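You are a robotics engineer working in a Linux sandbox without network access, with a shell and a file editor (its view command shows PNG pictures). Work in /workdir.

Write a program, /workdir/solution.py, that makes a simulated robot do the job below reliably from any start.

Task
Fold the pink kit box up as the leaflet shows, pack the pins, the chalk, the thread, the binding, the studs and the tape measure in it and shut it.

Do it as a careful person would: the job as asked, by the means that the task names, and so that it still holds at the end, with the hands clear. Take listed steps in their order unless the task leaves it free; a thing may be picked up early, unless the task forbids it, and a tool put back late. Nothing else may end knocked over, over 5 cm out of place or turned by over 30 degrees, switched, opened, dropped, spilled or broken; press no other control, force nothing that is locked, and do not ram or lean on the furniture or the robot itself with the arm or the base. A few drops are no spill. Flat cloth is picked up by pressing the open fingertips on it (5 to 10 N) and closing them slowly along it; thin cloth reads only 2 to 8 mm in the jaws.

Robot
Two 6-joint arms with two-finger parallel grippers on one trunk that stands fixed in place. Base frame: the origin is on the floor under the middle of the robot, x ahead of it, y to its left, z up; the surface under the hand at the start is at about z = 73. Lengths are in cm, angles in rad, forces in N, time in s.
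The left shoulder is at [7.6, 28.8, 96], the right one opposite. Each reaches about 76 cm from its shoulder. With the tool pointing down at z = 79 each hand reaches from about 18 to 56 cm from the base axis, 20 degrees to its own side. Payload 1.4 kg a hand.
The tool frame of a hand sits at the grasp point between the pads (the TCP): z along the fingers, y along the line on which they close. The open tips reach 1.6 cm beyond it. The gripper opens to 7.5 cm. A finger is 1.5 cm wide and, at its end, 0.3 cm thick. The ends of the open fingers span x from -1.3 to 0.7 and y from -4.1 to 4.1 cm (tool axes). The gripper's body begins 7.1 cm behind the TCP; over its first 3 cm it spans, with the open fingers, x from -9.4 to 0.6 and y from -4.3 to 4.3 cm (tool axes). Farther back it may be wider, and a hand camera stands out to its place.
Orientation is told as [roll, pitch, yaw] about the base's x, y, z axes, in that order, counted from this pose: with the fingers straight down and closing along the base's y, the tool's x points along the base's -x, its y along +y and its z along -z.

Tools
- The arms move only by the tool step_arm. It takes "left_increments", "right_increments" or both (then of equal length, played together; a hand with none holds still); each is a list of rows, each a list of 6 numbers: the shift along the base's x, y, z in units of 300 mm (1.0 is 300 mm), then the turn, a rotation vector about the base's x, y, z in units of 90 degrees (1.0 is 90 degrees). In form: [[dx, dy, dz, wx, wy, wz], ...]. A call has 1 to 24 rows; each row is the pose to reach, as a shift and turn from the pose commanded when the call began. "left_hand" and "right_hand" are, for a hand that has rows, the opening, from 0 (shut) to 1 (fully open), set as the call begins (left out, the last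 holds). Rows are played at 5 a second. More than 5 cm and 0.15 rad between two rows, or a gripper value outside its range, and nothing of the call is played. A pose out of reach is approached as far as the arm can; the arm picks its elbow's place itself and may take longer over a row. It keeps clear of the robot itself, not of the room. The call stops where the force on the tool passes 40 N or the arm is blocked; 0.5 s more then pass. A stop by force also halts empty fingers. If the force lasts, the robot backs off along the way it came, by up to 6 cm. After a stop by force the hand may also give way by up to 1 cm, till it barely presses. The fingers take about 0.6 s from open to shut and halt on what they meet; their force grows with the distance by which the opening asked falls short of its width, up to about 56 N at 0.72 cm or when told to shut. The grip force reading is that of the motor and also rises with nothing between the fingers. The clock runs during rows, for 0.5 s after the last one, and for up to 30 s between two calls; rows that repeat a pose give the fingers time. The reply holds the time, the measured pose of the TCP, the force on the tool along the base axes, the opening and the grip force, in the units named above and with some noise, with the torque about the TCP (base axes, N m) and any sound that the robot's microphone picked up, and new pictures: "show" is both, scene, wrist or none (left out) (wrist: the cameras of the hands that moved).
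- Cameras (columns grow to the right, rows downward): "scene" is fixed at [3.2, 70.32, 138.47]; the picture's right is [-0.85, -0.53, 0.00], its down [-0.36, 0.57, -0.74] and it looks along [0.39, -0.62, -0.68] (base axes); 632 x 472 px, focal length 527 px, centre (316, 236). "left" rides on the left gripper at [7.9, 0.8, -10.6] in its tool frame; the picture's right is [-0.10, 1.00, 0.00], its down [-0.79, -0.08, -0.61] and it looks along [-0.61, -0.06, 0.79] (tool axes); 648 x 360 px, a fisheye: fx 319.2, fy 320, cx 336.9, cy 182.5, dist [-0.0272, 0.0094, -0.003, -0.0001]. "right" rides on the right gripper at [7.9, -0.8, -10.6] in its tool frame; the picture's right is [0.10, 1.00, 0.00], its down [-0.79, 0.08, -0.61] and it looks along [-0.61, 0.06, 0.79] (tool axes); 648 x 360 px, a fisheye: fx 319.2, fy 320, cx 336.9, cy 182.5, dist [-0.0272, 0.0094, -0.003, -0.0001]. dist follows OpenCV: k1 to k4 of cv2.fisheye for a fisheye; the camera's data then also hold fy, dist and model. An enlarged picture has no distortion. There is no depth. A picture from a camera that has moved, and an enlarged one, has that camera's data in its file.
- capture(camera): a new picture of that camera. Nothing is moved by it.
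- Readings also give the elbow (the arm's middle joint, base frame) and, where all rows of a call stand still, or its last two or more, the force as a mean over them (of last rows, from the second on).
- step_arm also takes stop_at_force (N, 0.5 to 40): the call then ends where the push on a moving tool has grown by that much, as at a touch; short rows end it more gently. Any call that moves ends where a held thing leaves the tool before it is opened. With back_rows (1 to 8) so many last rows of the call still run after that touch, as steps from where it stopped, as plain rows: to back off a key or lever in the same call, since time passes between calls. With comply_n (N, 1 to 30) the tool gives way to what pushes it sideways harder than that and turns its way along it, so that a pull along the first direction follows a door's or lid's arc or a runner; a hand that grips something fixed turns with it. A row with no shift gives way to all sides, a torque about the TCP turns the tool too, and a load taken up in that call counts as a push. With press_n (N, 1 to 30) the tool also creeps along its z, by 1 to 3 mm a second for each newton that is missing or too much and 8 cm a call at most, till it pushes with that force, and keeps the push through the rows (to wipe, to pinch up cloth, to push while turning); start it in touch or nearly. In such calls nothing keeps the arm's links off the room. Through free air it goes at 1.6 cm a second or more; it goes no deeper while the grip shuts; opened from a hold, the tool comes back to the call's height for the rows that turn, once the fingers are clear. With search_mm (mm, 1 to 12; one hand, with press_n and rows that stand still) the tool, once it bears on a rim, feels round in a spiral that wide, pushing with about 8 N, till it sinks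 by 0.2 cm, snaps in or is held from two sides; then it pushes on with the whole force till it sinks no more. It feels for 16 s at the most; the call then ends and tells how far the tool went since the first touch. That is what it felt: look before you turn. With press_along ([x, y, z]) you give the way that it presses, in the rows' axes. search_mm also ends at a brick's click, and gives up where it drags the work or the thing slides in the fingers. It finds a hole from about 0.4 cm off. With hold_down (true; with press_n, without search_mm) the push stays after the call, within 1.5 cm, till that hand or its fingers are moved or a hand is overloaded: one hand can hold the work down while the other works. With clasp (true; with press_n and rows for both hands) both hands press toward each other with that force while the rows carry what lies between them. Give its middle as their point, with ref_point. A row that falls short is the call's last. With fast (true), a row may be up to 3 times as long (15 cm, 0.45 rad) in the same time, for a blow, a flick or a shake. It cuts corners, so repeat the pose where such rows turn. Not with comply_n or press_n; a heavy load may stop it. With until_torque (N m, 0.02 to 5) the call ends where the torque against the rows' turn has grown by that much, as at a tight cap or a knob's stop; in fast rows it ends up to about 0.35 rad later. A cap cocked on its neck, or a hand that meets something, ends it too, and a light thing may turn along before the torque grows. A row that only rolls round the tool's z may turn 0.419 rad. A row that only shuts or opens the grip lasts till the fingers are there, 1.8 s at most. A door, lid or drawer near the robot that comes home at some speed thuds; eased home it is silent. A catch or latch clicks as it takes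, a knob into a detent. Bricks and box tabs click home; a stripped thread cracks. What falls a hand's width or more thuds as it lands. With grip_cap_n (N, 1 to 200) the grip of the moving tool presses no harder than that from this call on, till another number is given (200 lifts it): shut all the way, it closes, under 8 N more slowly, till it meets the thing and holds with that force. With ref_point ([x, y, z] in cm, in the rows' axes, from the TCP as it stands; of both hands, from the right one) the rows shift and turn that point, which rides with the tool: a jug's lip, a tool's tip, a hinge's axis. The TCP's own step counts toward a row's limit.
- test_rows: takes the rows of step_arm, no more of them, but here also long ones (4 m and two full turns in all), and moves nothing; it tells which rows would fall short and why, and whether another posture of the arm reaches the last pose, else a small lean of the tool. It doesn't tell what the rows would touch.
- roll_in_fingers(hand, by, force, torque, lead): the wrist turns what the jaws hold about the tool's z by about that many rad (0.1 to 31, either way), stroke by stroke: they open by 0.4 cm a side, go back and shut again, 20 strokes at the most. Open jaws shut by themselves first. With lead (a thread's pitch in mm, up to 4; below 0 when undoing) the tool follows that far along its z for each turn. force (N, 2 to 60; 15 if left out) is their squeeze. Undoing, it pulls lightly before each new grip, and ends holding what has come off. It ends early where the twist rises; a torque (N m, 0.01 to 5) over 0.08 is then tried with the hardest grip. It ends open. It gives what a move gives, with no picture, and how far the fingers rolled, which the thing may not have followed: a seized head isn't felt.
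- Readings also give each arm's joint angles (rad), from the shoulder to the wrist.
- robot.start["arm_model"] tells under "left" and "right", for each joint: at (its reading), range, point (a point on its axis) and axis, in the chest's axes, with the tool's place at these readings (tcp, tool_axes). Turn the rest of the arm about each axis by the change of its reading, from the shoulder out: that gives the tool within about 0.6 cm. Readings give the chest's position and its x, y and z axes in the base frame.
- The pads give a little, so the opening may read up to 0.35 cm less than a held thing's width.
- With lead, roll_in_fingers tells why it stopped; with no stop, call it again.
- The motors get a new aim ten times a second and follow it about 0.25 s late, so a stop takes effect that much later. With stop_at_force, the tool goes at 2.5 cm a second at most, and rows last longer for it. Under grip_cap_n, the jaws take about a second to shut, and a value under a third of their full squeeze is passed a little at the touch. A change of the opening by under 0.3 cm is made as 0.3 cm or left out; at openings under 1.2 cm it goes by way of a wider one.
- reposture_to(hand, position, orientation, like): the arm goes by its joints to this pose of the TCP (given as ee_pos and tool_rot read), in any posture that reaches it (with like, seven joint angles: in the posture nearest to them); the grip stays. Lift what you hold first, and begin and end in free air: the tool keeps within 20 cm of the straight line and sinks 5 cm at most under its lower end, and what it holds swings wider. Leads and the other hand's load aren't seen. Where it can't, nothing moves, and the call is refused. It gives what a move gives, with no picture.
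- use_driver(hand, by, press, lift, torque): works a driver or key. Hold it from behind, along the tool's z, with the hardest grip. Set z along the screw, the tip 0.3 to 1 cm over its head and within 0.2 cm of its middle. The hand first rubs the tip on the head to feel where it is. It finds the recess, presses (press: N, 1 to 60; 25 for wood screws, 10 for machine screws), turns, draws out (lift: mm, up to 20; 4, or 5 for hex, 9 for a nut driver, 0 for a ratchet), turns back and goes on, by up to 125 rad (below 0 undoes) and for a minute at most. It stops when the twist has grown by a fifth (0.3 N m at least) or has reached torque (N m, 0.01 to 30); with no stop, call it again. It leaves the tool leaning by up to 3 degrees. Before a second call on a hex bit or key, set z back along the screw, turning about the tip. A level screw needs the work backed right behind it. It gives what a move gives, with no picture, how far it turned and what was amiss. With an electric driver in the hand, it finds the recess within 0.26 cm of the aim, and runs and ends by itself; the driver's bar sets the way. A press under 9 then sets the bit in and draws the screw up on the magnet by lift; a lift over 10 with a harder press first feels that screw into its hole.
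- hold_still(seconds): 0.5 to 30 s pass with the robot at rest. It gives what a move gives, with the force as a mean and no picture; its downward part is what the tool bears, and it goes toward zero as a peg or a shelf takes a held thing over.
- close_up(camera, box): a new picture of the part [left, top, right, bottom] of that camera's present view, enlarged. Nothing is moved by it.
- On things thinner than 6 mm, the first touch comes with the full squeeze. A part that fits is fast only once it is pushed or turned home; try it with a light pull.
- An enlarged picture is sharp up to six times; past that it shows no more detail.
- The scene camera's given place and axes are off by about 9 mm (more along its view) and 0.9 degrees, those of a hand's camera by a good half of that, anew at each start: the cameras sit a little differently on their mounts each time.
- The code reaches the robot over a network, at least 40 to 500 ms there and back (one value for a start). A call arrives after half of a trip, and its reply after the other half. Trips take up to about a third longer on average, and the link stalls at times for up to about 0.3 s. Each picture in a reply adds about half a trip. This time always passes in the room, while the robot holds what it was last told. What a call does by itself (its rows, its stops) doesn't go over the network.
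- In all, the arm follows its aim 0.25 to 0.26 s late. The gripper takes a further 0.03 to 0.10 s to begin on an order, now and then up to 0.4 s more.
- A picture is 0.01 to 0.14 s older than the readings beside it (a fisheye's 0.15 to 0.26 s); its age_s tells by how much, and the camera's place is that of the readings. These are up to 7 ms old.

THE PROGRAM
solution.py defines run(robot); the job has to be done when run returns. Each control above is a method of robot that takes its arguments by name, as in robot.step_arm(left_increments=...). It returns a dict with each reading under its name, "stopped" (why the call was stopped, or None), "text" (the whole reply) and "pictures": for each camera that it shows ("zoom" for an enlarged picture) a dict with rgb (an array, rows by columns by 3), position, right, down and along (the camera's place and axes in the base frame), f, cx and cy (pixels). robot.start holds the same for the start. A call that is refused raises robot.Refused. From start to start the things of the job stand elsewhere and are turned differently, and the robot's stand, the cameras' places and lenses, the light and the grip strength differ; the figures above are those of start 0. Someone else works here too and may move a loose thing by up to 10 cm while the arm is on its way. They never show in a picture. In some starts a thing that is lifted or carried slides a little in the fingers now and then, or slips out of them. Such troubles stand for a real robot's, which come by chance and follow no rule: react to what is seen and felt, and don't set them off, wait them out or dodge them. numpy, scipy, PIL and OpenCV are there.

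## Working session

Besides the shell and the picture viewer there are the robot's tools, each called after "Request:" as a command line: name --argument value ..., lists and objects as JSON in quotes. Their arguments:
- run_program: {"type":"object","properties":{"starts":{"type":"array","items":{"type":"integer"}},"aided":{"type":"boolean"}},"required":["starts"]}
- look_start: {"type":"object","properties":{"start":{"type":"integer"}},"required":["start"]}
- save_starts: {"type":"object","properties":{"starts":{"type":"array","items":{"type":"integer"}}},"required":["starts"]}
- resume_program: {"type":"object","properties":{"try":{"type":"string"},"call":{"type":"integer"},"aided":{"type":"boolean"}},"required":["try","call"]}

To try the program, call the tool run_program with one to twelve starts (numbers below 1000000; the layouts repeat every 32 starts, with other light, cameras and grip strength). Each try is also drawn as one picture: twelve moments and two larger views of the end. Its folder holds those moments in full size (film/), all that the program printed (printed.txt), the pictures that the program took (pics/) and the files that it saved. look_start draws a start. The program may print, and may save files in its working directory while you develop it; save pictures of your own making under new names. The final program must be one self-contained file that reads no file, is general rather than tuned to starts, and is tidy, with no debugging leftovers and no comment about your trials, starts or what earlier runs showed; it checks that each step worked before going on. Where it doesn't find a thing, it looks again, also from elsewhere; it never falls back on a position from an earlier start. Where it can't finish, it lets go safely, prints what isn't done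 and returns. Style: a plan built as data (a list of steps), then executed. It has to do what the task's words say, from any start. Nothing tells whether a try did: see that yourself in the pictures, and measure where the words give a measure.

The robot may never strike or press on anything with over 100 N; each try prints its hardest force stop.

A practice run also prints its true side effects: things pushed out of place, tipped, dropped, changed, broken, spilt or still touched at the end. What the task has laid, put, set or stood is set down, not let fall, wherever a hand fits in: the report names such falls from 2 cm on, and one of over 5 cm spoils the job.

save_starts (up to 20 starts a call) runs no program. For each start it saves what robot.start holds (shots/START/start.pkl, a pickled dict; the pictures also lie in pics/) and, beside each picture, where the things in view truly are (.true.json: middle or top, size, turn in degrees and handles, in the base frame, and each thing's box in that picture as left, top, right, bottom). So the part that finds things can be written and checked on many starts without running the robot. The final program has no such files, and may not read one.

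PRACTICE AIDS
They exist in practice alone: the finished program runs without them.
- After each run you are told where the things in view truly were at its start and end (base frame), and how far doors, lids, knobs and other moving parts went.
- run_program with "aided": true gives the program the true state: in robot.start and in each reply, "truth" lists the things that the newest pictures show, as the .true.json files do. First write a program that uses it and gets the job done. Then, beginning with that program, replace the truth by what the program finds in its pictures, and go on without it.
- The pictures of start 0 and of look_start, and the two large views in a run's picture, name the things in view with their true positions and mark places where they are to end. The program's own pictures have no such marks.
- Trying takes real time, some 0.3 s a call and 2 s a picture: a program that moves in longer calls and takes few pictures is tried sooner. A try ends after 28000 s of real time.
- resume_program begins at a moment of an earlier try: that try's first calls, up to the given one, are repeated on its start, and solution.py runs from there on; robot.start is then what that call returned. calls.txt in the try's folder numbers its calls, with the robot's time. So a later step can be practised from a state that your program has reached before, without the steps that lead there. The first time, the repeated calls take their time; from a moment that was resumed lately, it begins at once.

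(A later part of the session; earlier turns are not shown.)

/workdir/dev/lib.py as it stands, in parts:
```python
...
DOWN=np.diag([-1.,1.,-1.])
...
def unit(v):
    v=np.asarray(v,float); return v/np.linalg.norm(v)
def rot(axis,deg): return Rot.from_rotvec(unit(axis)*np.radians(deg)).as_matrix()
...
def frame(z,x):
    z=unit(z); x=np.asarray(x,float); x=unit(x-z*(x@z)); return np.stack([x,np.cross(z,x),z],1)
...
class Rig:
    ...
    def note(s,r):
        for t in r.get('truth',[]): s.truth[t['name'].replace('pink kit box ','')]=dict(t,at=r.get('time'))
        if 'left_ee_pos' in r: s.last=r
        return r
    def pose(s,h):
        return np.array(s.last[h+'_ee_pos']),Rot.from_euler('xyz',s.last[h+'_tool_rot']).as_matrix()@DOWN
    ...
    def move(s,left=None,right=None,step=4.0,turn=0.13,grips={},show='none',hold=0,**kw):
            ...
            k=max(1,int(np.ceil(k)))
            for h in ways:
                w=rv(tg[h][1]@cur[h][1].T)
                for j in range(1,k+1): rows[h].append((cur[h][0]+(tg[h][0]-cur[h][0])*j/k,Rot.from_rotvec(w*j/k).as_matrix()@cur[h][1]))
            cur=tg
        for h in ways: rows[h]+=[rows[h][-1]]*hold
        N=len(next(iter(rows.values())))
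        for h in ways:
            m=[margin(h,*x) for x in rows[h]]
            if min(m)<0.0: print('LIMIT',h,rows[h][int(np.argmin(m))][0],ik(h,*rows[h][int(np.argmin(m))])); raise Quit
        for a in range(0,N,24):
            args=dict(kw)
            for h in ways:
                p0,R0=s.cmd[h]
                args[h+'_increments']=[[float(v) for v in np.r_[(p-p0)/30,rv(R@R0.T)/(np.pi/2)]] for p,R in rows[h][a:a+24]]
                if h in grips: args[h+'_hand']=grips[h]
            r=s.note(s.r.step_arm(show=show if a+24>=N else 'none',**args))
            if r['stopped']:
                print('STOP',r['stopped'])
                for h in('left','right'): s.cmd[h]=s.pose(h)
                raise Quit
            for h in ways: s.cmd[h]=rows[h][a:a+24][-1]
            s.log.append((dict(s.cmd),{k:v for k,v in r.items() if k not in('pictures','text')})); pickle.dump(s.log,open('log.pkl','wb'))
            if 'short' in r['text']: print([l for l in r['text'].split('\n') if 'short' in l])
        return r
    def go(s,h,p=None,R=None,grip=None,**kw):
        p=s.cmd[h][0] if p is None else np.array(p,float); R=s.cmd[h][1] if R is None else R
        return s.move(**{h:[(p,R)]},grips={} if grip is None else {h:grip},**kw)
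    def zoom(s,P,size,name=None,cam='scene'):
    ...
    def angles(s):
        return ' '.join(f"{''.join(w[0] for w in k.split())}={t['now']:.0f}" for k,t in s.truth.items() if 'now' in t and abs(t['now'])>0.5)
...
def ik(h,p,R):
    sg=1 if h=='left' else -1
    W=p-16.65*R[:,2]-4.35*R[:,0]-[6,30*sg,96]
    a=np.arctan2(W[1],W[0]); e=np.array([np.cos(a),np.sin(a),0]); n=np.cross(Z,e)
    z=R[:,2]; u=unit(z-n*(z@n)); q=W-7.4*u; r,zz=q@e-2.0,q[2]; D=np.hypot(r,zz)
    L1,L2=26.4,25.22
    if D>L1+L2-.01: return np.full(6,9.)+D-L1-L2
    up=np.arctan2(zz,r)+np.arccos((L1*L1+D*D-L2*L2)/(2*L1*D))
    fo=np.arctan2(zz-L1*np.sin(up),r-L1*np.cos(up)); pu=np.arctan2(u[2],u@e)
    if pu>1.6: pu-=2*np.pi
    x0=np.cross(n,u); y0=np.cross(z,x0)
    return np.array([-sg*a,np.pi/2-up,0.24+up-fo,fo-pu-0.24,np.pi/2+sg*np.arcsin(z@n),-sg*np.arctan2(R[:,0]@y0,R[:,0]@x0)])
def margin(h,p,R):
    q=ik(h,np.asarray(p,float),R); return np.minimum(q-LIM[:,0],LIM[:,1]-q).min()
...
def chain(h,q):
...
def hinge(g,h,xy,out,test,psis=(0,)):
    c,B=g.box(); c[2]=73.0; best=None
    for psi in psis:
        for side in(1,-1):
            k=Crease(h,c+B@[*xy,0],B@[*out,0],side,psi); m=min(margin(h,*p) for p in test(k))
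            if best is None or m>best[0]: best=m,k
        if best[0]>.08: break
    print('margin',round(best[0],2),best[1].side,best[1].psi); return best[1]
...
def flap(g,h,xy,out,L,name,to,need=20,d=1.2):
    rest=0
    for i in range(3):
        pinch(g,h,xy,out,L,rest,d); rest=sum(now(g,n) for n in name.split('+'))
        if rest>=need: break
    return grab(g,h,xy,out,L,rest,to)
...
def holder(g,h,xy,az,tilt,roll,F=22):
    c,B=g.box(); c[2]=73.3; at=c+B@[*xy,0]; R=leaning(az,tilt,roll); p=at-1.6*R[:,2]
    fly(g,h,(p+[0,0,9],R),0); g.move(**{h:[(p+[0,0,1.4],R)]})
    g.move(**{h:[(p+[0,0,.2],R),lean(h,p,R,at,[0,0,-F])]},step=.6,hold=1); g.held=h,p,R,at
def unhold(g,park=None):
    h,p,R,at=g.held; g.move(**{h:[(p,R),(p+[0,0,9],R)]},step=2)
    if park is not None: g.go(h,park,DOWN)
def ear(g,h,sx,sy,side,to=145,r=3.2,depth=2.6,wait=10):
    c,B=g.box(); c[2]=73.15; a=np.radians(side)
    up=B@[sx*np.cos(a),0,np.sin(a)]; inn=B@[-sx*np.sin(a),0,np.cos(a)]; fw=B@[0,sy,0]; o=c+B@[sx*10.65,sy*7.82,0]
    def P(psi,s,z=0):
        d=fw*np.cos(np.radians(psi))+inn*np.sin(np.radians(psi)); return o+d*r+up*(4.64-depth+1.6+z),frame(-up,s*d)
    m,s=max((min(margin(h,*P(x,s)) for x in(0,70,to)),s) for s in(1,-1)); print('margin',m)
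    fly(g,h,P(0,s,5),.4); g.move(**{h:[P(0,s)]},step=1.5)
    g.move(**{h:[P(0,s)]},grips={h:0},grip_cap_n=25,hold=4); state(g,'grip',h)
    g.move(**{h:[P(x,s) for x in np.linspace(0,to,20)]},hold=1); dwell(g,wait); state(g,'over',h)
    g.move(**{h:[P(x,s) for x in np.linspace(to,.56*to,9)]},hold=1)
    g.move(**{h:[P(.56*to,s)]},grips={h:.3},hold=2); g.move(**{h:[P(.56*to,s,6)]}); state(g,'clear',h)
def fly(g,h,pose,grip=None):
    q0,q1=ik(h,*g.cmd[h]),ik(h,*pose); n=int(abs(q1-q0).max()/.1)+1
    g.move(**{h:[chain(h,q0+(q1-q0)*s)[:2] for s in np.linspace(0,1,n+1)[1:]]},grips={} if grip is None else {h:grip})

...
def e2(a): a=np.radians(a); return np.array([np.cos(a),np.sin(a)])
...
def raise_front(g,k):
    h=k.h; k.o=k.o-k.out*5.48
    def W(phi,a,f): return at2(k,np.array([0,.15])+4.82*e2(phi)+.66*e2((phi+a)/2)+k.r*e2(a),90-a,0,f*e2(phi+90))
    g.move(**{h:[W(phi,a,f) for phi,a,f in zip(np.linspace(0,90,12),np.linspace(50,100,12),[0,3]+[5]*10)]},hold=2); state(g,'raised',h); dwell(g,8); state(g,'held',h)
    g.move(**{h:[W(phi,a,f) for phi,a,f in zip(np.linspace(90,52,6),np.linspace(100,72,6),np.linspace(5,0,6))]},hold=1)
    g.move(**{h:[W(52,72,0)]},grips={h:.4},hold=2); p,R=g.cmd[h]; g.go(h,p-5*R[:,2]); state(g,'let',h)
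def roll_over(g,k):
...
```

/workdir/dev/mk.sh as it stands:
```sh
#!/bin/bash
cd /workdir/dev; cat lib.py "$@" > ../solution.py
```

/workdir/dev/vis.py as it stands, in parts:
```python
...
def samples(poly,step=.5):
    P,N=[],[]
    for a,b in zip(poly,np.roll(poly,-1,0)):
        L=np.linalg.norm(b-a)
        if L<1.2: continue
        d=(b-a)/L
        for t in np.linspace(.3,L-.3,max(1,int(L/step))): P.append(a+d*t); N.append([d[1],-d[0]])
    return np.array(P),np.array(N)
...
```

Request:
run_program --starts '[28]' --aided true

```text
start 28: the program ran to its end; ended at 44 s after 421 calls; force stops 0; side effects: none; picture: runs/031_start28/film.png
truly, at the start (base frame, cm): pink kit box middle [32.7, 8.0, 73.1], turned -87.0 degrees; pins middle [40.3, -15.1, 74.8], turned -32.0 degrees; pink kit box inside top [32.9, 8.1, 73.3], turned -87.0 degrees; chalk middle [42.8, -28.0, 74.7], turned -42.0 degrees; thread middle [29.7, -29.7, 74.8], turned -28.0 degrees; binding middle [37.5, -35.3, 74.8], turned -39.0 degrees; studs middle [48.1, -20.7, 74.8], turned -36.0 degrees; tape measure middle [35.2, -22.5, 74.8], turned -36.0 degrees; pink kit box front wall middle [22.2, 7.4, 73.1], turned to -0.0 degrees (shut 90.0, open 0.0); pink kit box right front ear middle [22.8, -5.6, 73.1], turned to -0.0 degrees (shut 90.0, open 0.0); small work board middle [38.9, -25.2, 73.4], turned -36.0 degrees; pink kit box right side middle [33.5, -5.0, 73.1], turned to 0.0 degrees (shut 90.0, open 0.0); pink kit box wall top middle [19.4, 7.3, 73.1], turned to -0.0 degrees (shut 90.0, open 0.0); pink kit box inner wall middle [16.7, 7.1, 73.1], turned to -0.0 degrees (shut 90.0, open 0.0); pink kit box back wall middle [43.3, 8.7, 73.1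], turned to -0.0 degrees (shut 90.0, open 0.0); pink kit box right back ear middle [44.0, -4.4, 73.1], turned to 0.0 degrees (shut 90.0, open 0.0)
truly, at the end (base frame, cm): pink kit box middle [32.7, 8.0, 73.1], turned -87.0 degrees; pins middle [40.3, -15.1, 74.8], turned -32.0 degrees; pink kit box inside top [32.9, 8.1, 73.3], turned -87.0 degrees; chalk middle [42.8, -28.0, 74.7], turned -42.0 degrees; thread middle [29.7, -29.7, 74.8], turned -28.0 degrees; binding middle [37.5, -35.3, 74.8], turned -39.0 degrees; studs middle [48.1, -20.7, 74.8], turned -36.0 degrees; tape measure middle [35.2, -22.5, 74.8], turned -36.0 degrees; pink kit box front wall middle [22.2, 7.4, 73.1], turned to -0.0 degrees (shut 90.0, open 0.0); pink kit box right front ear middle [22.8, -5.6, 73.1], turned to -0.0 degrees (shut 90.0, open 0.0); pink kit box right side middle [33.5, -5.0, 73.1], turned to 0.0 degrees (shut 90.0, open 0.0); pink kit box wall top middle [19.4, 7.3, 73.1], turned to -0.0 degrees (shut 90.0, open 0.0); pink kit box inner wall middle [16.7, 7.1, 73.1], turned to -0.0 degrees (shut 90.0, open 0.0); pink kit box back wall middle [43.3, 8.7, 73.1], turned to -0.0 degrees (shut 90.0, open 0.0); pink kit box right back ear middle [44.0, -4.4, 73.1], turned to 0.0 degrees (shut 90.0, open 0.0); pink kit box left front ear middle [21.2, 20.4, 73.1], turned to -0.0 degrees (shut 90.0, open 0.0)
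truly, parts that move: pink kit box front wall turns from 90 (shut) to 0 (open) degrees: -0 at the start, -0 to -0 on the way, -0 at the end; pink kit box right front ear turns from 90 (shut) to 0 (open) degrees: -0 at the start, -0 to -0 on the way, -0 at the end; pink kit box right side turns from 90 (shut) to 0 (open) degrees: 0 at the start, 0 to 0 on the way, 0 at the end; pink kit box wall top turns from 90 (shut) to 0 (open) degrees: -0 at the start, -0 to -0 on the way, -0 at the end; pink kit box inner wall turns from 90 (shut) to 0 (open) degrees: -0 at the start, -0 to -0 on the way, -0 at the end; pink kit box back wall turns from 90 (shut) to 0 (open) degrees: -0 at the start, -0 to -0 on the way, -0 at the end; pink kit box right back ear turns from 90 (shut) to 0 (open) degrees: 0 at the start, 0 to 0 on the way, 0 at the end; pink kit box left front ear turns from 90 (shut) to 0 (open) degrees: -0 at the start, -0 to -0 on the way, -0 at the end
solution.py:90: RuntimeWarning: invalid value encountered in arccos
  up=np.arctan2(zz,r)+np.arccos((L1*L1+D*D-L2*L2)/(2*L1*D))
420
```

```bash
cd /workdir; cat > dev/t3.py <<'E'
import pickle,re,collections
exec(open('/workdir/dev/lib.py').read())
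S=pickle.load(open('/workdir/runs/031_start28/samples.pkl','rb'))
D=[];C=collections.Counter()
for xs,y,z,R,t in S:
    m=re.search(r'fall short: row ([\d, ]+) \(row (\d+): ([^;]*)',t)
    if not m: C['ok']+=1; D+=[(np.array([x,y,z]),R,0) for x in xs[-3:]]; continue
    C[m.group(3)]+=1
    k=int(m.group(2))
    if 'body' in m.group(3) and k>1: D+=[(np.array([xs[k-2],y,z]),R,0),(np.array([xs[k-1],y,z]),R,1)]
print(C)
# candidate model: tool points vs slab box + arm base
pts=[(0.7,s*4.1,1.6) for s in(1,-1)]+[(-1.3,s*4.1,1.6) for s in(1,-1)]+[(x,s*6.6,z) for s in(1,-1) for x,z in((.7,-4),(.7,-7),(-3,-5),(-8,-7.5))]+[(-9.4,s*4.3,z) for s in(1,-1) for z in(-7.1,-10.1)]+[(x,y,z) for x,z in((9.5,-9),(9.5,-13),(7,-8)) for y in(-1.4,3)]+[(-4.35+3.2*np.cos(a),3.2*np.sin(a),-15) for a in np.arange(6)]
pts=np.array(pts)
def sd(P):
    q=np.abs(P-[0,0,86])-[15,46,3]
    return np.linalg.norm(np.maximum(q,0),axis=-1)+np.minimum(q.max(-1),0)
rows=[]
for p,R,l in D:
    d=sd(p+pts@R.T); rows.append((l,d.min(),d.argmin(),p,R))
for l in(0,1):
    v=np.array([r[1] for r in rows if r[0]==l]); print(l,len(v),np.percentile(v,[0,2,10,25,50,75,90,98,100]))
for r in sorted([r for r in rows if r[0]==1],key=lambda r:-r[1])[:40]:
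    P=r[3]+pts@r[4].T; dc=np.hypot(P[:,0]-6,P[:,1]-30); i=dc.argmin()
    print(round(r[1],1),pts[r[2]],P[r[2]],'| base',round(dc[i],1),pts[i],P[i])
E
python3 dev/t3.py
```

```text
Counter({"the arm would meet the robot's body": 354, 'ok': 57, 'joint 6 at its end (1 is at the shoulder)': 7, 'joint 4 at its end (1 is at the shoulder)': 2})
0 505 [-2.91 -2.84 -2.12 -0.78  0.92  1.9   2.85  4.72  8.13]
1 334 [-2.91 -2.85 -1.74 -0.54  0.35  0.97  1.67  2.98  4.62]
4.6 [ -2.62   2.69 -15.  ] [19.62  2.39 87.76] | base 26.8 [-8.   6.6 -7.5] [24.71 10.81 85.84]
4.1 [ 0.7 -6.6 -4. ] [19.05 25.97 83.26] | base 9.4 [ 0.7 -4.1  1.6] [15.25 28.11 78.94]
3.5 [ 0.7 -4.1  1.6] [15.96 36.76 79.66] | base 12.0 [ 0.7 -4.1  1.6] [15.96 36.76 79.66]
3.2 [-3.  -6.6 -5. ] [18.23 -0.5  84.79] | base 30.3 [ 0.7 -6.6 -4. ] [18.71  2.5  82.46]
3.1 [  9.5   3.  -13. ] [14.8   7.93 79.86] | base 20.2 [ 0.7  6.6 -4. ] [22.5  18.42 81.28]
3.1 [0.7 4.1 1.6] [15.77  9.73 80.  ] | base 20.4 [ 0.7  6.6 -4. ] [18.47 13.92 83.57]
3.1 [  9.5  -1.4 -13. ] [15.63 41.46 80.  ] | base 15.0 [  9.5  -1.4 -13. ] [15.63 41.46 80.  ]
2.9 [ 7.  -1.4 -8. ] [14.95 28.02 91.94] | base 6.7 [ 9.5 -1.4 -9. ] [12.45 28.07 92.94]
2.8 [ 7.  -1.4 -8. ] [15.07 25.76 91.79] | base 6.9 [  9.5  -1.4 -13. ] [11.48 25.74 96.07]
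2.7 [ 0.7 -4.1  1.6] [17.69 12.97 89.47] | base 5.8 [  9.5   3.  -13. ] [11.48 28.13 97.99]
2.7 [ 0.7  6.6 -4. ] [17.71 15.97 84.4 ] | base 17.0 [-3.   6.6 -5. ] [19.19 19.28 83.15]
2.7 [  9.5   3.  -13. ] [14.9   8.84 80.31] | base 21.1 [ 0.7  6.6 -4. ] [23.61 18.34 82.58]
2.7 [ -3.44  -3.07 -15.  ] [17.66  4.08 87.09] | base 17.2 [  9.5   3.  -13. ] [18.09 17.77 82.55]
2.6 [-3.   6.6 -5. ] [17.62 22.46 82.66] | base 12.0 [-8.   6.6 -7.5] [17.82 28.   83.37]
2.6 [ 0.7 -6.6 -7. ] [17.57  7.13 82.88] | base 22.2 [ 0.7 -4.1  1.6] [18.17 11.41 75.04]
2.6 [-3.   6.6 -5. ] [17.43 46.79 86.36] | base 15.9 [0.7 4.1 1.6] [15.78 42.6  79.79]
2.5 [ 0.7 -6.6 -4. ] [16.94 36.44 81.47] | base 12.2 [ 0.7 -4.1  1.6] [13.31 39.72 77.76]
2.4 [-8.   6.6 -7.5] [17.33 24.67 82.72] | base 12.5 [-8.   6.6 -7.5] [17.33 24.67 82.72]
2.3 [ -3.44  -3.07 -15.  ] [17.35 -1.8  88.73] | base 25.0 [  9.5   3.  -13. ] [16.53  7.32 77.57]
2.2 [ 0.7  6.6 -4. ] [17.25  5.76 83.78] | base 25.5 [-8.   6.6 -7.5] [23.45 11.42 79.59]
2.0 [ 0.7  6.6 -4. ] [15.89 11.25 81.19] | base 19.3 [-8.   6.6 -7.5] [21.09 17.93 77.16]
2.0 [ 0.7 -6.6 -4. ] [16.63 22.4  81.93] | base 9.8 [ 0.7 -4.1  1.6] [15.44 27.42 78.62]
1.9 [ 0.7  6.6 -7. ] [16.93 43.13 83.01] | base 11.6 [0.7 4.1 1.6] [13.73 38.58 75.98]
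1.9 [ 0.7  6.6 -4. ] [16.93 38.19 85.72] | base 11.0 [ 9.5  3.  -9. ] [16.92 28.33 89.97]
1.9 [ 7.  -1.4 -8. ] [15.96 42.92 90.64] | base 14.8 [ 9.5 -1.4 -9. ] [14.69 41.98 92.82]
1.9 [-3.  -6.6 -5. ] [16.88  0.7  84.1 ] | base 27.5 [ 9.5 -1.4 -9. ] [25.01 10.15 77.47]
1.9 [  9.5   3.  -13. ] [15.65 23.26 81.27] | base 11.8 [  9.5   3.  -13. ] [15.65 23.26 81.27]
1.8 [ -9.4  -4.3 -10.1] [16.81 -2.12 84.32] | base 27.2 [ 0.7 -6.6 -7. ] [21.06  7.37 81.35]
1.8 [ -9.4  -4.3 -10.1] [16.5  21.16 82.01] | base 10.3 [-3.  -6.6 -5. ] [16.21 29.02 78.79]
1.8 [-8.  -6.6 -7.5] [16.77  4.29 83.76] | base 25.1 [-1.3 -4.1  1.6] [22.42 11.07 76.27]
1.8 [ -9.4   4.3 -10.1] [16.77 43.5  84.3 ] | base 15.0 [-8.   6.6 -7.5] [16.21 40.96 81.62]
1.7 [  9.5   3.  -13. ] [16.61 17.37 82.35] | base 16.5 [  9.5   3.  -13. ] [16.61 17.37 82.35]
1.7 [-8.  -6.6 -7.5] [ 16.69 -14.83  87.15] | base 38.6 [ 9.5 -1.4 -9. ] [27.95 -1.71 81.08]
1.7 [-8.  -6.6 -7.5] [16.36 31.91 82.01] | base 10.5 [-8.  -6.6 -7.5] [16.36 31.91 82.01]
1.7 [-8.  -6.6 -7.5] [16.66 22.86 82.98] | base 11.4 [-3.  -6.6 -5. ] [17.3 28.4 83.2]
1.7 [-8.  -6.6 -7.5] [ 16.65 -14.39  84.01] | base 40.8 [ 0.7 -6.6 -4. ] [21.97 -7.51 80.49]
1.6 [-3.  -6.6 -5. ] [16.64 25.37 86.25] | base 10.5 [-1.3 -4.1  1.6] [16.44 31.27 82.04]
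1.6 [-3.  -6.6 -5. ] [16.64 20.04 87.17] | base 14.5 [-8.  -6.6 -7.5] [13.68 17.73 91.31]
1.6 [ -9.4   4.3 -10.1] [16.27 46.76 82.32] | base 14.9 [ 0.7  6.6 -7. ] [19.41 36.44 83.07]
1.6 [ -9.4  -4.3 -10.1] [ 16.62 -10.75  85.13] | base 37.5 [ 0.7 -6.6 -7. ] [23.72 -3.04 82.45]
```

```bash
cd /workdir; cat > dev/t4.py <<'E'
import pickle,re,collections
from scipy.optimize import least_squares
exec(open('/workdir/dev/lib.py').read())
S=pickle.load(open('/workdir/runs/031_start28/samples.pkl','rb'))
D=[]
for xs,y,z,R,t in S:
    m=re.search(r'fall short: row ([\d, ]+) \(row (\d+): ([^;]*); short by ([\d.]+)',t)
    if not m: D+=[(np.array([x,y,z]),R,0) for x in xs[-1:]]; continue
    k=int(m.group(2))
    if 'body' in m.group(3) and k>1: D+=[(np.array([xs[k-2],y,z]),R,0),(np.array([xs[k-1],y,z]),R,1)]
P=np.array([d[0] for d in D]); R=np.array([d[1] for d in D]); L=np.array([d[2] for d in D])
sym=np.array([(-.3,4,.8,1.),(-.8,4.4,-1.8,1.4),(-1.3,4.7,-4.5,1.9),(-1.5,4.6,-7.5,2.2),(-4.3,4.5,-6,2),(-7.3,4,-8,2.2)])
one=np.array([(-4.35,0,-9,4.5),(-4.35,0,-13,3.3),(-4.35,0,-16.65,3.5),(7.9,.8,-11.5,2.5),(4.5,.4,-12.5,1.8),(1,0,-13,1.8)])
x0=np.r_[sym.ravel(),one.ravel(),15,83,89,46,5]
def dist(x):
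    a=x[:24].reshape(-1,4); b=x[24:48].reshape(-1,4); s=np.r_[a,a*[1,-1,1,1],b]; fx,z0,z1,hy,rb=x[48:]
    Q=P[:,None]+np.einsum('nij,kj->nki',R,s[:,:3])
    q=np.abs(Q-[0,0,(z0+z1)/2])-[fx,hy,(z1-z0)/2]
    d=np.linalg.norm(np.maximum(q,0),axis=-1)+np.minimum(q.max(-1),0)
    q=np.stack([np.hypot(Q[...,0]-6,Q[...,1]-30)-rb,np.abs(Q[...,2]-94)-6],-1)
    d2=np.linalg.norm(np.maximum(q,0),axis=-1)+np.minimum(q.max(-1),0)
    return (np.minimum(d,d2)-s[:,3]).min(1)
def res(x):
    d=dist(x); return np.r_[np.where(L==1,np.maximum(d+.1,0),np.minimum(d-.1,0)),.5*(x-x0)*np.r_[np.ones(48),.2*np.ones(5)]]
r=least_squares(res,x0); x=r.x; d=dist(x)
print(x[:48].reshape(-1,4),x[48:])
for l in(0,1): print(l,np.percentile(d[L==l],[0,1,2,10,25,50,75,90,98,99,100]))
E
python3 dev/t4.py
```

```text
[[ -0.37   4.04   0.84   1.06]
 [  0.14   3.95   0.24   1.61]
 [ -1.03   3.98  -3.04   2.52]
 [ -0.78   4.71  -5.9    2.78]
 [ -4.6    4.42  -4.79   2.71]
 [ -7.92   4.95  -6.65   2.53]
 [ -4.35  -0.    -9.     4.5 ]
 [ -4.35   0.   -13.     3.3 ]
 [ -4.31   0.08 -16.66   3.41]
 [  8.61   0.8  -12.38   2.18]
 [  4.8    0.09 -12.45   1.68]
 [  1.    -0.   -13.     1.8 ]] [15.37 79.75 85.77 42.83  4.8 ]
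0 [-1.26 -0.36 -0.27 -0.01  0.16  0.49  0.83  1.24  2.73  4.5   5.6 ]
1 [-2.21 -1.32 -1.23 -0.96 -0.7  -0.48 -0.19  0.05  0.36  0.45  0.86]
```

```bash
cd /workdir
python3 - <<'E'
s=open('/workdir/dev/lib.py').read()
s=s.replace('''            if 'short' in r['text']: print([l for l in r['text'].split('\\n') if 'short' in l])''','''            if 'short' in r['text']: print([l for l in r['text'].split('\\n') if 'short' in l]); raise Quit
            for l in r['text'].split('\\n'):
                if 'sound' in l or 'click' in l: print('   >>',l)''')
s=s.replace("m=[margin(h,*x) for x in rows[h]]","m=[min(margin(h,*x),clear(h,*x)+.2) for x in rows[h]]")
s=s.replace("ik(h,*rows[h][int(np.argmin(m))])); raise Quit","ik(h,*rows[h][int(np.argmin(m))]),clear(h,*rows[h][int(np.argmin(m))])); raise Quit")
s=s.replace("if D>L1+L2-.01: return","if D>L1+L2-.01 or D<3: return")
a=s.index('def fly('); b=s.index('def e2(')
s=s[:a]+'''_S=np.array([(0,4,.4,1.6),(-1,4,-3,2.5),(-.8,4.7,-5.9,2.8),(-4.6,4.4,-4.8,2.7),(-7.9,4.95,-6.65,2.5)])
SPH=np.r_[_S,_S*[1,-1,1,1],[(-4.35,0,-9,4.5),(-4.35,0,-13,3.3),(-4.35,0,-16.65,3.4),(8.6,.8,-12.4,2.2),(4.8,0,-12.4,1.7),(1,0,-13,1.8)]]
def balls(h,p,R): return p+(SPH[:,:3]*[1,1 if h=='left' else -1,1])@R.T
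def clear(h,p,R):
    Q=balls(h,p,R); q=np.abs(Q-[0,0,82.8])-[15.4,43,3]; d=np.linalg.norm(np.maximum(q,0),axis=-1)+np.minimum(q.max(-1),0)
    q=np.stack([np.hypot(Q[:,0]-6,abs(Q[:,1])-30)-4.8,np.abs(Q[:,2]-94)-6],-1); d2=np.linalg.norm(np.maximum(q,0),axis=-1)+np.minimum(q.max(-1),0)
    return (np.minimum(d,d2)-SPH[:,3]).min()
def ease(h,p,R): return min(margin(h,p,R),clear(h,p,R)/10-.03)
def fly(g,h,pose,grip=None,floor=79.5):
    q0,q1=ik(h,*g.cmd[h]),ik(h,*pose)
    def line(a,b): n=int(abs(b-a).max()/.1)+1; return [chain(h,a+(b-a)*s)[:2] for s in np.linspace(0,1,n+1)[1:]]
    def high(q,r,z):
        sg=1 if h=='left' else -1; e=rot(Z,-sg*np.degrees(q[0]))@[1,0,0]; v=ik(h,np.array([6,30*sg,z])+e*r,frame(-Z,-e)); v[5]=q[5]; return v
    low=lambda w:(balls(h,*w)[:,2]-SPH[:,3]).min(); floor=min(floor,low(g.cmd[h]),low(pose))-.3; need=min(1,clear(h,*g.cmd[h]),clear(h,*pose))-.2
    for via in[[]]+[[high((q0+q1)/2,r,z)] for r,z in((30,88),(30,94))]+[[high(q0,r,z),high(q1,r,z)] for r,z in((30,88),(30,94),(26,98))]:
        qs=[q0]+via+[q1]; way=sum((line(a,b) for a,b in zip(qs,qs[1:])),[])
        if all(clear(h,*w)>need and low(w)>floor for w in way): break
    else: print('NO WAY',h); raise Quit
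    g.move(**{h:way},grips={} if grip is None else {h:grip})
def wake(g,cmd=None):
    for c in('left','right','scene'): g.note(g.r.capture(camera=c))
    g.note(g.r.hold_still(seconds=.5))
    for h in('left','right'): g.cmd[h]=g.pose(h) if cmd is None else (np.array(cmd[h][0]),np.array(cmd[h][1]))
    print('wake',[g.cmd[h][0]-g.pose(h)[0] for h in g.cmd])
'''+s[b:]
s=s.replace("m=min(margin(h,*p) for p in test(k))","m=min(ease(h,*p) for p in test(k))").replace("min(margin(h,*P(x,s)) for x in(0,70,to))","min(ease(h,*P(x,s)) for x in(0,35,70,105,to))")
s=s.replace("s.log.append((dict(s.cmd),","s.log.append((dict(s.cmd),")
open('/workdir/dev/lib.py','w').write(s)
E
cat > dev/res.py <<'E'
# usage: res.py RUN CALL -> prints python snippet with the commanded poses and last truth at that call
import sys,glob,pickle,re,numpy as np
d=glob.glob('/workdir/runs/'+sys.argv[1]+'*')[0]; n=int(sys.argv[2])
L=open(d+'/calls.txt').read().split('\n'); l=[x for x in L if re.match(r'\s*%d\b'%n,x)][0]; print('#',l[:100])
t=float(re.search(r'([\d.]+) s',l).group(1)) if re.search(r'([\d.]+) s',l) else None
log=pickle.load(open(d+'/log.pkl','rb')); e=[x for x in log if x[1]['time']<=t+.11][-1]
print('# log time',e[1]['time']); print('CMD=',{h:(np.round(p,4).tolist(),np.round(R,6).tolist()) for h,(p,R) in e[0].items()})
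E
sed -n '99,104p' runs/027*/calls.txt | cut -c1-200; python3 dev/res.py 027 101
```

```text
99 199.7 s step_arm
100 200.8 s step_arm
101 200.9 s capture
102 204.1 s step_arm
103 205.2 s step_arm
104 210.6 s step_arm
# 101 200.9 s capture
# log time 200.8
CMD= {'left': ([26.0541, 26.337, 82.5099], [[-0.070755, 0.992404, 0.100639], [0.982379, 0.086824, -0.165507], [-0.172987, 0.087156, -0.98106]]), 'right': ([25.0, -38.0, 100.0], [[-1.0, -0.0, 0.0], [0.0, 1.0, 0.0], [0.0, 0.0, -1.0]])}
```

```bash
cd /workdir; (python3 dev/res.py 027 101; cat <<'E'
def main(g):
    wake(g,CMD); print(g.angles())
    holder(g,'right',(0,18),60,25,0,14)
    ear(g,'left',1,-1,86); ear(g,'left',-1,-1,80)
    unhold(g); print('EARS DONE',g.last['time'])
    k=flap(g,'left',(0,-13.64),(0,-1),4.62,'inner wall+wall top',50,d=.4); print('GRABBED',g.last['time'])
    holder(g,'right',(1,5),65,42,0,20)
    raise_front(g,k); roll_over(g,k); unhold(g)
E
) > dev/e17.py; dev/mk.sh e17.py
```

```text
(no output)
```

Request:
resume_program --try "027_start28" --call 101 --aided true

```text
start 28: the program ran to its end; ended at 219 s after 9 calls; force stops 0; side effects: kit box lid is still touched; picture: runs/032_start28/film.png
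truly, at the start (base frame, cm): pink kit box middle [32.7, 8.0, 73.1], turned -87.0 degrees; pins middle [40.3, -15.1, 74.8], turned -32.0 degrees; pink kit box inside top [32.9, 8.1, 73.3], turned -87.0 degrees; chalk middle [42.8, -28.0, 74.7], turned -42.0 degrees; thread middle [29.7, -29.7, 74.8], turned -28.0 degrees; binding middle [37.5, -35.3, 74.8], turned -39.0 degrees; studs middle [48.1, -20.7, 74.8], turned -36.0 degrees; tape measure middle [35.2, -22.5, 74.8], turned -36.0 degrees; pink kit box front wall middle [22.2, 7.4, 73.1], turned to -0.0 degrees (shut 90.0, open 0.0); pink kit box right front ear middle [22.8, -5.6, 73.1], turned to -0.0 degrees (shut 90.0, open 0.0); small work board middle [38.9, -25.2, 73.4], turned -36.0 degrees; pink kit box right side middle [33.5, -5.0, 73.1], turned to 0.0 degrees (shut 90.0, open 0.0); pink kit box wall top middle [19.4, 7.3, 73.1], turned to -0.0 degrees (shut 90.0, open 0.0); pink kit box inner wall middle [16.7, 7.1, 73.1], turned to -0.0 degrees (shut 90.0, open 0.0); pink kit box back wall middle [43.3, 8.7, 73.1], turned to -0.0 degrees (shut 90.0, open 0.0); pink kit box right back ear middle [44.0, -4.4, 73.1], turned to 0.0 degrees (shut 90.0, open 0.0)
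truly, at the end (base frame, cm): pink kit box middle [37.7, 26.7, 73.2], turned -175.0 degrees; pink kit box inside top [37.7, 26.5, 73.3], turned -175.0 degrees; chalk middle [42.8, -28.0, 74.7], turned -42.0 degrees; binding middle [37.5, -35.3, 74.8], turned -39.0 degrees; studs middle [48.1, -20.7, 74.8], turned -36.0 degrees; pink kit box lid middle [39.4, 6.2, 73.1], turned to 0.2 degrees (shut 90.0, open 0.0); pink kit box back wall middle [38.6, 16.2, 73.2], turned to -0.3 degrees (shut 90.0, open 0.0); pink kit box right front ear middle [25.6, 36.5, 75.5], turned to -7.8 degrees (shut 90.0, open 0.0); pink kit box right side middle [26.9, 25.8, 75.6], turned to 86.1 degrees (shut 90.0, open 0.0); pink kit box lid flap middle [40.2, -3.4, 73.1], turned to 0.1 degrees (shut 90.0, open 0.0); pink kit box right lid wing middle [27.4, 4.9, 73.1], turned to 0.1 degrees (shut 90.0, open 0.0); pink kit box left lid wing middle [51.4, 6.9, 73.2], turned to 0.2 degrees (shut 90.0, open 0.0); pink kit box right back ear middle [27.4, 15.3, 75.5], turned to -8.0 degrees (shut 90.0, open 0.0); pink kit box left back ear middle [49.9, 17.2, 75.5], turned to -5.6 degrees (shut 90.0, open 0.0); pink kit box front wall middle [36.8, 37.3, 73.2], turned to 0.9 degrees (shut 90.0, open 0.0); pink kit box wall top middle [36.6, 40.0, 73.2], turned to 0.0 degrees (shut 90.0, open 0.0)
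truly, parts that move: pink kit box front wall turns from 90 (shut) to 0 (open) degrees: -0 at the start, -0 to 0.9 on the way, 0.9 at the end; pink kit box right front ear turns from 90 (shut) to 0 (open) degrees: -0 at the start, -7.8 to -0 on the way, -7.8 at the end; pink kit box right side turns from 90 (shut) to 0 (open) degrees: 0 at the start, 0 to 86.1 on the way, 86.1 at the end; pink kit box wall top turns from 90 (shut) to 0 (open) degrees: -0 at the start, -0 to -0 on the way, 0 at the end; pink kit box inner wall turns from 90 (shut) to 0 (open) degrees: -0 at the start, -0 to -0 on the way, -0 at the end; pink kit box back wall turns from 90 (shut) to 0 (open) degrees: -0 at the start, -0.3 to -0 on the way, -0.3 at the end; pink kit box right back ear turns from 90 (shut) to 0 (open) degrees: 0 at the start, -8 to 0 on the way, -8 at the end; pink kit box right lid wing turns from 90 (shut) to 0 (open) degrees: 0 at the start, 0 to 0.1 on the way, 0.1 at the end
wake [array([ 0.17, -0.35, -0.  ]), array([0.04, 0.34, 0.11])]
rs=86 rfe=-8 rbe=-8 fw=1
margin 0.17491034848046352
["left hand out of reach, approached as far as the arm can: row 2 (row 2: the arm would meet the robot's body; short by 0.2 cm and 0.087 rad)"]
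QUIT
```

```bash
cd /workdir; cat > /tmp/t.py <<'E'
exec(open('/workdir/dev/lib.py').read())
exec(open('/workdir/dev/e17.py').read())
p,R=map(np.array,CMD['left']); print(ik('left',p,R),clear('left',p,R))
c=np.array([37.7,26.7,73.15]);B=rot(Z,-175);sx,sy=1,-1;a=np.radians(86);r=3.2;depth=2.6
up=B@[sx*np.cos(a),0,np.sin(a)]; inn=B@[-sx*np.sin(a),0,np.cos(a)]; fw=B@[0,sy,0]; o=c+B@[sx*10.65,sy*7.82,0]
def P(psi,s,z=0):
    d=fw*np.cos(np.radians(psi))+inn*np.sin(np.radians(psi)); return o+d*r+up*(4.64-depth+1.6+z),frame(-up,s*d)
for s in(1,-1):
  for x in(0,35,70,105,145): print(s,x,P(x,s)[0],ik('left',*P(x,s)),clear('left',*P(x,s)))
q0=ik('left',p,R)
for s in(1,-1):
  q1=ik('left',*P(0,s,5))
  for t in np.linspace(0,1,12): w=chain('left',q0+(q1-q0)*t)[:2]; print(s,w[0],round(clear('left',*w),2),end=' | ')
  print()
E
python3 /tmp/t.py; tail -4 runs/032*/calls.txt | cut -c1-300; python3 -c "
import pickle,numpy as np
np.set_printoptions(precision=2,suppress=True)
for c,r in pickle.load(open('/workdir/runs/032_start28/log.pkl','rb')): print(r['time'],c['left'][0],r['left_ee_pos'],r['left_tool_rot'],r['left_joint angles'],r['left_grip_width'])"
```

```text
[ 0.27 -0.14  2.6   0.54  1.44 -1.21] 3.0898522446136267
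1 0 [25.88 36.73 76.78] [-0.12  0.13  2.7   0.25  1.57 -1.6 ] 2.6661406708896953
1 35 [27.75 36.31 76.91] [-0.13  0.11  2.72  0.24  1.57 -2.23] 1.173461693061979
1 70 [29.05 34.89 76.99] [-0.16  0.1   2.74  0.23  1.57 -2.87] 1.4571248071481886
1 105 [29.3  32.98 77.  ] [-0.2   0.1   2.74  0.24  1.56  2.77] 2.3198766661798853
1 145 [28.21 31.09 76.91] [-0.23  0.12  2.71  0.24  1.56  2.04] 0.9972656828292781
-1 0 [25.88 36.73 76.78] [-0.54  0.2   2.61  0.28  1.54  1.12] 2.0491034848046352
-1 35 [27.75 36.31 76.91] [-0.41  0.28  2.46  0.33  1.55  0.63] 5.0063197275127305
-1 70 [29.05 34.89 76.99] [-0.25  0.33  2.38  0.36  1.56  0.19] 3.342994431055142
-1 105 [29.3  32.98 77.  ] [-0.08  0.32  2.39  0.36  1.57 -0.25] 3.399808722491721
-1 145 [28.21 31.09 76.91] [ 0.1   0.26  2.5   0.32  1.58 -0.78] 5.526994588204354
1 [26.05 26.34 82.51] 3.09 | 1 [26.22 27.3  82.43] 3.2 | 1 [26.34 28.27 82.35] 3.27 | 1 [26.41 29.23 82.27] 3.32 | 1 [26.45 30.19 82.2 ] 3.33 | 1 [26.44 31.15 82.13] 3.32 | 1 [26.39 32.1  82.07] 3.27 | 1 [26.3  33.04 82.  ] 3.19 | 1 [26.17 33.98 81.94] 3.07 | 1 [25.99 34.9  81.88] 2.93 | 1 [25.78 35.81 81.82] 2.75 | 1 [25.53 36.7  81.77] 2.54 | 
-1 [26.05 26.34 82.51] 3.09 | -1 [25.44 27.74 82.36] 2.98 | -1 [24.82 28.86 82.25] 3.19 | -1 [24.27 29.74 82.17] 3.72 | -1 [23.86 30.43 82.11] 3.11 | -1 [23.64 31.   82.07] 1.38 | -1 [23.62 31.56 82.04] 0.82 | -1 [23.81 32.18 82.01] 1.7 | -1 [24.16 32.94 81.97] 2.83 | -1 [24.62 33.92 81.92] 2.37 | -1 [25.11 35.17 81.85] 2.25 | -1 [25.53 36.7  81.77] 2.27 | 
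107 208.6 s step_arm
108 212.9 s step_arm
109 218.3 s step_arm
110 219.4 s step_arm
207.6 [26.05 26.34 82.51] [25.9, 26.68, 82.52] [0.082, -0.168, -1.496] [0.262, -0.145, 0.0, 2.602, 0.55, 1.442, -1.218] 3.02
208.6 [26.05 26.34 82.51] [25.91, 26.68, 82.53] [0.082, -0.168, -1.494] [0.262, -0.145, 0.0, 2.602, 0.55, 1.442, -1.218] 3.02
212.9 [26.05 26.34 82.51] [25.92, 26.67, 82.54] [0.084, -0.168, -1.496] [0.262, -0.145, 0.0, 2.602, 0.55, 1.442, -1.218] 3.02
218.3 [23.6  31.28 82.06] [23.43, 31.2, 82.08] [-0.08, -0.107, 0.082] [-0.136, -0.082, 0.0, 2.576, 0.546, 1.485, -0.054] 3.02
219.4 [25.53 36.7  81.77] [23.46, 31.3, 82.1] [-0.082, -0.103, 0.125] [-0.15, -0.082, 0.0, 2.576, 0.546, 1.485, -0.023] 3.02
```

```bash
cd /workdir; python3 - <<'E'
s=open('/workdir/dev/lib.py').read()
s=s.replace("np.hypot(Q[:,0]-6,abs(Q[:,1])-30)-4.8,np.abs(Q[:,2]-94)-6]","np.hypot(Q[:,0]-7,abs(Q[:,1])-30)-5.8,np.abs(Q[:,2]-96)-10]").replace("need=min(1,clear","need=min(2,clear")
open('/workdir/dev/lib.py','w').write(s)
E
dev/mk.sh e17.py
```

```text
(no output)
```

Request:
resume_program --try "027_start28" --call 101 --aided true

```text
start 28: the program ran to its end; ended at 362 s after 83 calls; force stops 0; side effects: kit box inner is still touched; picture: runs/033_start28/film.png
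truly, at the start (base frame, cm): pink kit box middle [32.7, 8.0, 73.1], turned -87.0 degrees; pins middle [40.3, -15.1, 74.8], turned -32.0 degrees; pink kit box inside top [32.9, 8.1, 73.3], turned -87.0 degrees; chalk middle [42.8, -28.0, 74.7], turned -42.0 degrees; thread middle [29.7, -29.7, 74.8], turned -28.0 degrees; binding middle [37.5, -35.3, 74.8], turned -39.0 degrees; studs middle [48.1, -20.7, 74.8], turned -36.0 degrees; tape measure middle [35.2, -22.5, 74.8], turned -36.0 degrees; pink kit box front wall middle [22.2, 7.4, 73.1], turned to -0.0 degrees (shut 90.0, open 0.0); pink kit box right front ear middle [22.8, -5.6, 73.1], turned to -0.0 degrees (shut 90.0, open 0.0); small work board middle [38.9, -25.2, 73.4], turned -36.0 degrees; pink kit box right side middle [33.5, -5.0, 73.1], turned to 0.0 degrees (shut 90.0, open 0.0); pink kit box wall top middle [19.4, 7.3, 73.1], turned to -0.0 degrees (shut 90.0, open 0.0); pink kit box inner wall middle [16.7, 7.1, 73.1], turned to -0.0 degrees (shut 90.0, open 0.0); pink kit box back wall middle [43.3, 8.7, 73.1], turned to -0.0 degrees (shut 90.0, open 0.0); pink kit box right back ear middle [44.0, -4.4, 73.1], turned to 0.0 degrees (shut 90.0, open 0.0)
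truly, at the end (base frame, cm): pink kit box middle [38.4, 24.5, 73.2], turned -172.0 degrees; pins middle [40.4, -15.3, 74.8], turned -32.0 degrees; pink kit box inside top [38.4, 24.3, 73.3], turned -172.0 degrees; chalk middle [42.8, -28.2, 74.7], turned -42.0 degrees; thread middle [29.7, -29.8, 74.8], turned -28.0 degrees; binding middle [37.5, -35.4, 74.8], turned -39.0 degrees; studs middle [48.1, -20.9, 74.8], turned -36.0 degrees; tape measure middle [35.2, -22.7, 74.8], turned -36.0 degrees; pink kit box inner wall middle [36.1, 39.6, 75.0], turned to 41.3 degrees (shut 90.0, open 0.0); pink kit box wall top middle [36.4, 37.7, 73.3], turned to 5.1 degrees (shut 90.0, open 0.0); pink kit box back wall middle [39.9, 14.0, 73.2], turned to -0.0 degrees (shut 90.0, open 0.0); pink kit box front wall middle [36.8, 35.0, 73.2], turned to 0.9 degrees (shut 90.0, open 0.0); pink kit box right back ear middle [28.9, 12.5, 75.5], turned to -7.8 degrees (shut 90.0, open 0.0); pink kit box left front ear middle [45.0, 34.0, 75.8], turned to 78.4 degrees (shut 90.0, open 0.0); pink kit box right side middle [27.7, 22.9, 75.6], turned to 86.1 degrees (shut 90.0, open 0.0); pink kit box right front ear middle [29.3, 31.5, 75.7], turned to 81.4 degrees (shut 90.0, open 0.0)
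truly, parts that move: pink kit box front wall turns from 90 (shut) to 0 (open) degrees: -0 at the start, -0.2 to 1 on the way, 0.9 at the end; pink kit box right front ear turns from 90 (shut) to 0 (open) degrees: -0 at the start, -7.8 to 143.6 on the way, 81.4 at the end; pink kit box right side turns from 90 (shut) to 0 (open) degrees: 0 at the start, 0 to 87.1 on the way, 86.1 at the end; pink kit box wall top turns from 90 (shut) to 0 (open) degrees: -0 at the start, -0.8 to 7.8 on the way, 5.1 at the end; pink kit box inner wall turns from 90 (shut) to 0 (open) degrees: -0 at the start, -0 to 56.7 on the way, 41.3 at the end; pink kit box back wall turns from 90 (shut) to 0 (open) degrees: -0 at the start, -2.9 to 0.8 on the way, -0 at the end; pink kit box right back ear turns from 90 (shut) to 0 (open) degrees: 0 at the start, -8 to 0 on the way, -7.8 at the end; pink kit box right lid wing turns from 90 (shut) to 0 (open) degrees: 0 at the start, 0 to 0.3 on the way, 0.3 at the end
gin 0.17491034848046352
grip lF[-0.58  0.67  0.62] w=0.24 [37.7, 26.7, 73.2] -175.0 0 rs=87 rbe=-8 fw=1 lbe=-6
over lF[ 1.06 -0.06  4.54] w=0.24 [37.7, 26.7, 73.2] -175.0 1 rs=87 rfe=144 rbe=-8 fw=1 bw=-3 l=2 lbe=-6
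clear lF[ 0.5  0.  -1.8] w=2.24 [37.7, 26.7, 73.2] -175.0 0 rs=86 rfe=82 rbe=-8 fw=1 bw=-1 l=1 lbe=-6
margin 0.41808500079553723
grip lF[-0.37  0.24  0.39] w=0.24 [37.7, 26.7, 73.2] -175.0 0 rs=86 rfe=82 rbe=-8 fw=1 bw=-1 l=1 lbe=-6 ls=78
over lF[-1.03  1.44  0.29] w=0.39 [36.3, 25.6, 73.2] -168.0 1 rs=86 rfe=82 rbe=-8 lbe=-6 lfe=128 ls=67
clear lF[-7.9 -1.  -0.5] w=2.25 [36.3, 25.6, 73.2] -168.0 0 rs=86 rfe=82 rbe=-8 lbe=-6 lfe=75 ls=69
EARS DONE 293.0
margin 0.59 1 0
squeeze u=0.86 v=-0.01 t=-1 w=3.91 G=7.8 Fo=3.8 Fz=16.1 | [36.4, 25.5] -168.0 rs=86 rfe=82 rbe=-8 lbe=-6 lfe=75 ls=69
rolled u=0.02 v=0.66 t=41 w=3.89 G=6.9 Fo=6.3 Fz=21.0 | [36.4, 25.5] -168.0 rs=86 rfe=82 rbe=-8 wt=6 iw=37 lbe=-6 lfe=109 ls=69
let u=-3.37 v=7.74 t=0 w=6.79 G=0.0 Fo=0.7 Fz=-1.9 | [36.9, 24.3] -171.0 rs=86 rfe=82 rbe=-8 wt=-1 iw=13 lbe=-6 lfe=76 ls=69
margin 0.73 1 0
squeeze u=0.49 v=-0.04 t=-1 w=4.36 G=6.9 Fo=3.6 Fz=17.1 | [36.8, 24.4] -171.0 rs=86 rfe=81 rbe=-8 wt=-1 iw=13 lbe=-6 lfe=76 ls=69
rolled u=-0.20 v=0.48 t=40 w=4.14 G=5.8 Fo=8.3 Fz=22.5 | [36.9, 24.3] -170.0 rs=86 rfe=81 rbe=-8 wt=8 iw=47 lbe=-6 lfe=112 ls=69
let u=-3.53 v=7.87 t=0 w=6.84 G=0.1 Fo=-0.3 Fz=-1.7 | [37.4, 24.4] -171.0 rs=86 rfe=81 rbe=-8 wt=-1 iw=19 lbe=-6 lfe=79 ls=69
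margin 0.77 1 0
squeeze u=0.41 v=-0.03 t=-1 w=4.22 G=9.4 Fo=3.1 Fz=16.9 | [37.3, 24.5] -171.0 rs=86 rfe=81 rbe=-8 wt=-1 iw=20 lbe=-6 lfe=78 ls=69
rolled u=-0.24 v=0.50 t=40 w=3.91 G=9.1 Fo=5.9 Fz=22.8 | [37.4, 24.4] -171.0 rs=86 rfe=81 rbe=-8 wt=6 iw=57 lbe=-6 lfe=111 ls=69
let u=-3.40 v=7.81 t=0 w=6.81 G=0.1 Fo=-0.6 Fz=-1.4 | [38.2, 24.3] -172.0 rs=86 rfe=81 rbe=-8 iw=26 lbe=-6 lfe=79 ls=69
margin 0.42 1 0
under u=0.93 v=1.94 t=-40 w=2.81 G=0.0 Fo=1.8 Fz=-1.0 | [38.2, 24.3] -172.0 rs=86 rfe=81 rbe=-8 iw=26 lbe=-6 lfe=79 ls=69
near u=1.91 v=1.36 t=-40 w=1.37 G=0.1 Fo=-1.4 Fz=0.8 | [38.2, 24.3] -172.0 rs=86 rfe=81 rbe=-8 fw=1 wt=2 iw=28 lbe=-6 lfe=79 ls=69
grip u=2.23 v=1.43 t=-41 w=0.22 G=50.0 Fo=-0.9 Fz=1.5 | [38.3, 24.6] -172.0 rs=86 rfe=81 rbe=-8 wt=5 iw=40 lbe=-6 lfe=78 ls=69
align u=1.98 v=1.42 t=-39 w=0.21 G=49.7 Fo=2.2 Fz=2.1 | [38.3, 24.6] -172.0 rs=86 rfe=81 rbe=-8 wt=5 iw=42 lbe=-6 lfe=78 ls=69
GRABBED 353.9
STOP stopped in row 24 (right hand): the arm was blocked; the commanded pose is now the measured one
QUIT
```

```bash
cd /workdir
cat > dev/e18.py <<'E'
def main(g):
    g.go('right',[25,-38,100.],DOWN)
    cam=g.r.start['pictures']['scene']; out=[]
    p=np.array([42,22,84.]); v=unit(p+[0,0,4]-cam['position']); hz=unit([v[0],v[1],0]); dn=unit(-Z+v*v[2])
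    for name,x,w in(('side',np.cross(dn,v),0),('front0',v,0),('front1',v,1),('back0',-v,0)):
        R=frame(dn,x)
        if margin('left',p,R)<0.02: R=frame(dn,-x)
        if margin('left',p,R)<0.02: print(name,'no',ik('left',p,R)); continue
        fly(g,'left',(p,R),w); g.go('left',hold=4)
        z=g.zoom(p-6*R[:,2]-2*R[:,0],26,'z'+name); out.append((name,{k:v for k,v in z.items()},g.pose('left')))
    pickle.dump(out,open('sil.pkl','wb'))
E
dev/mk.sh e18.py
```

```text
(no output)
```

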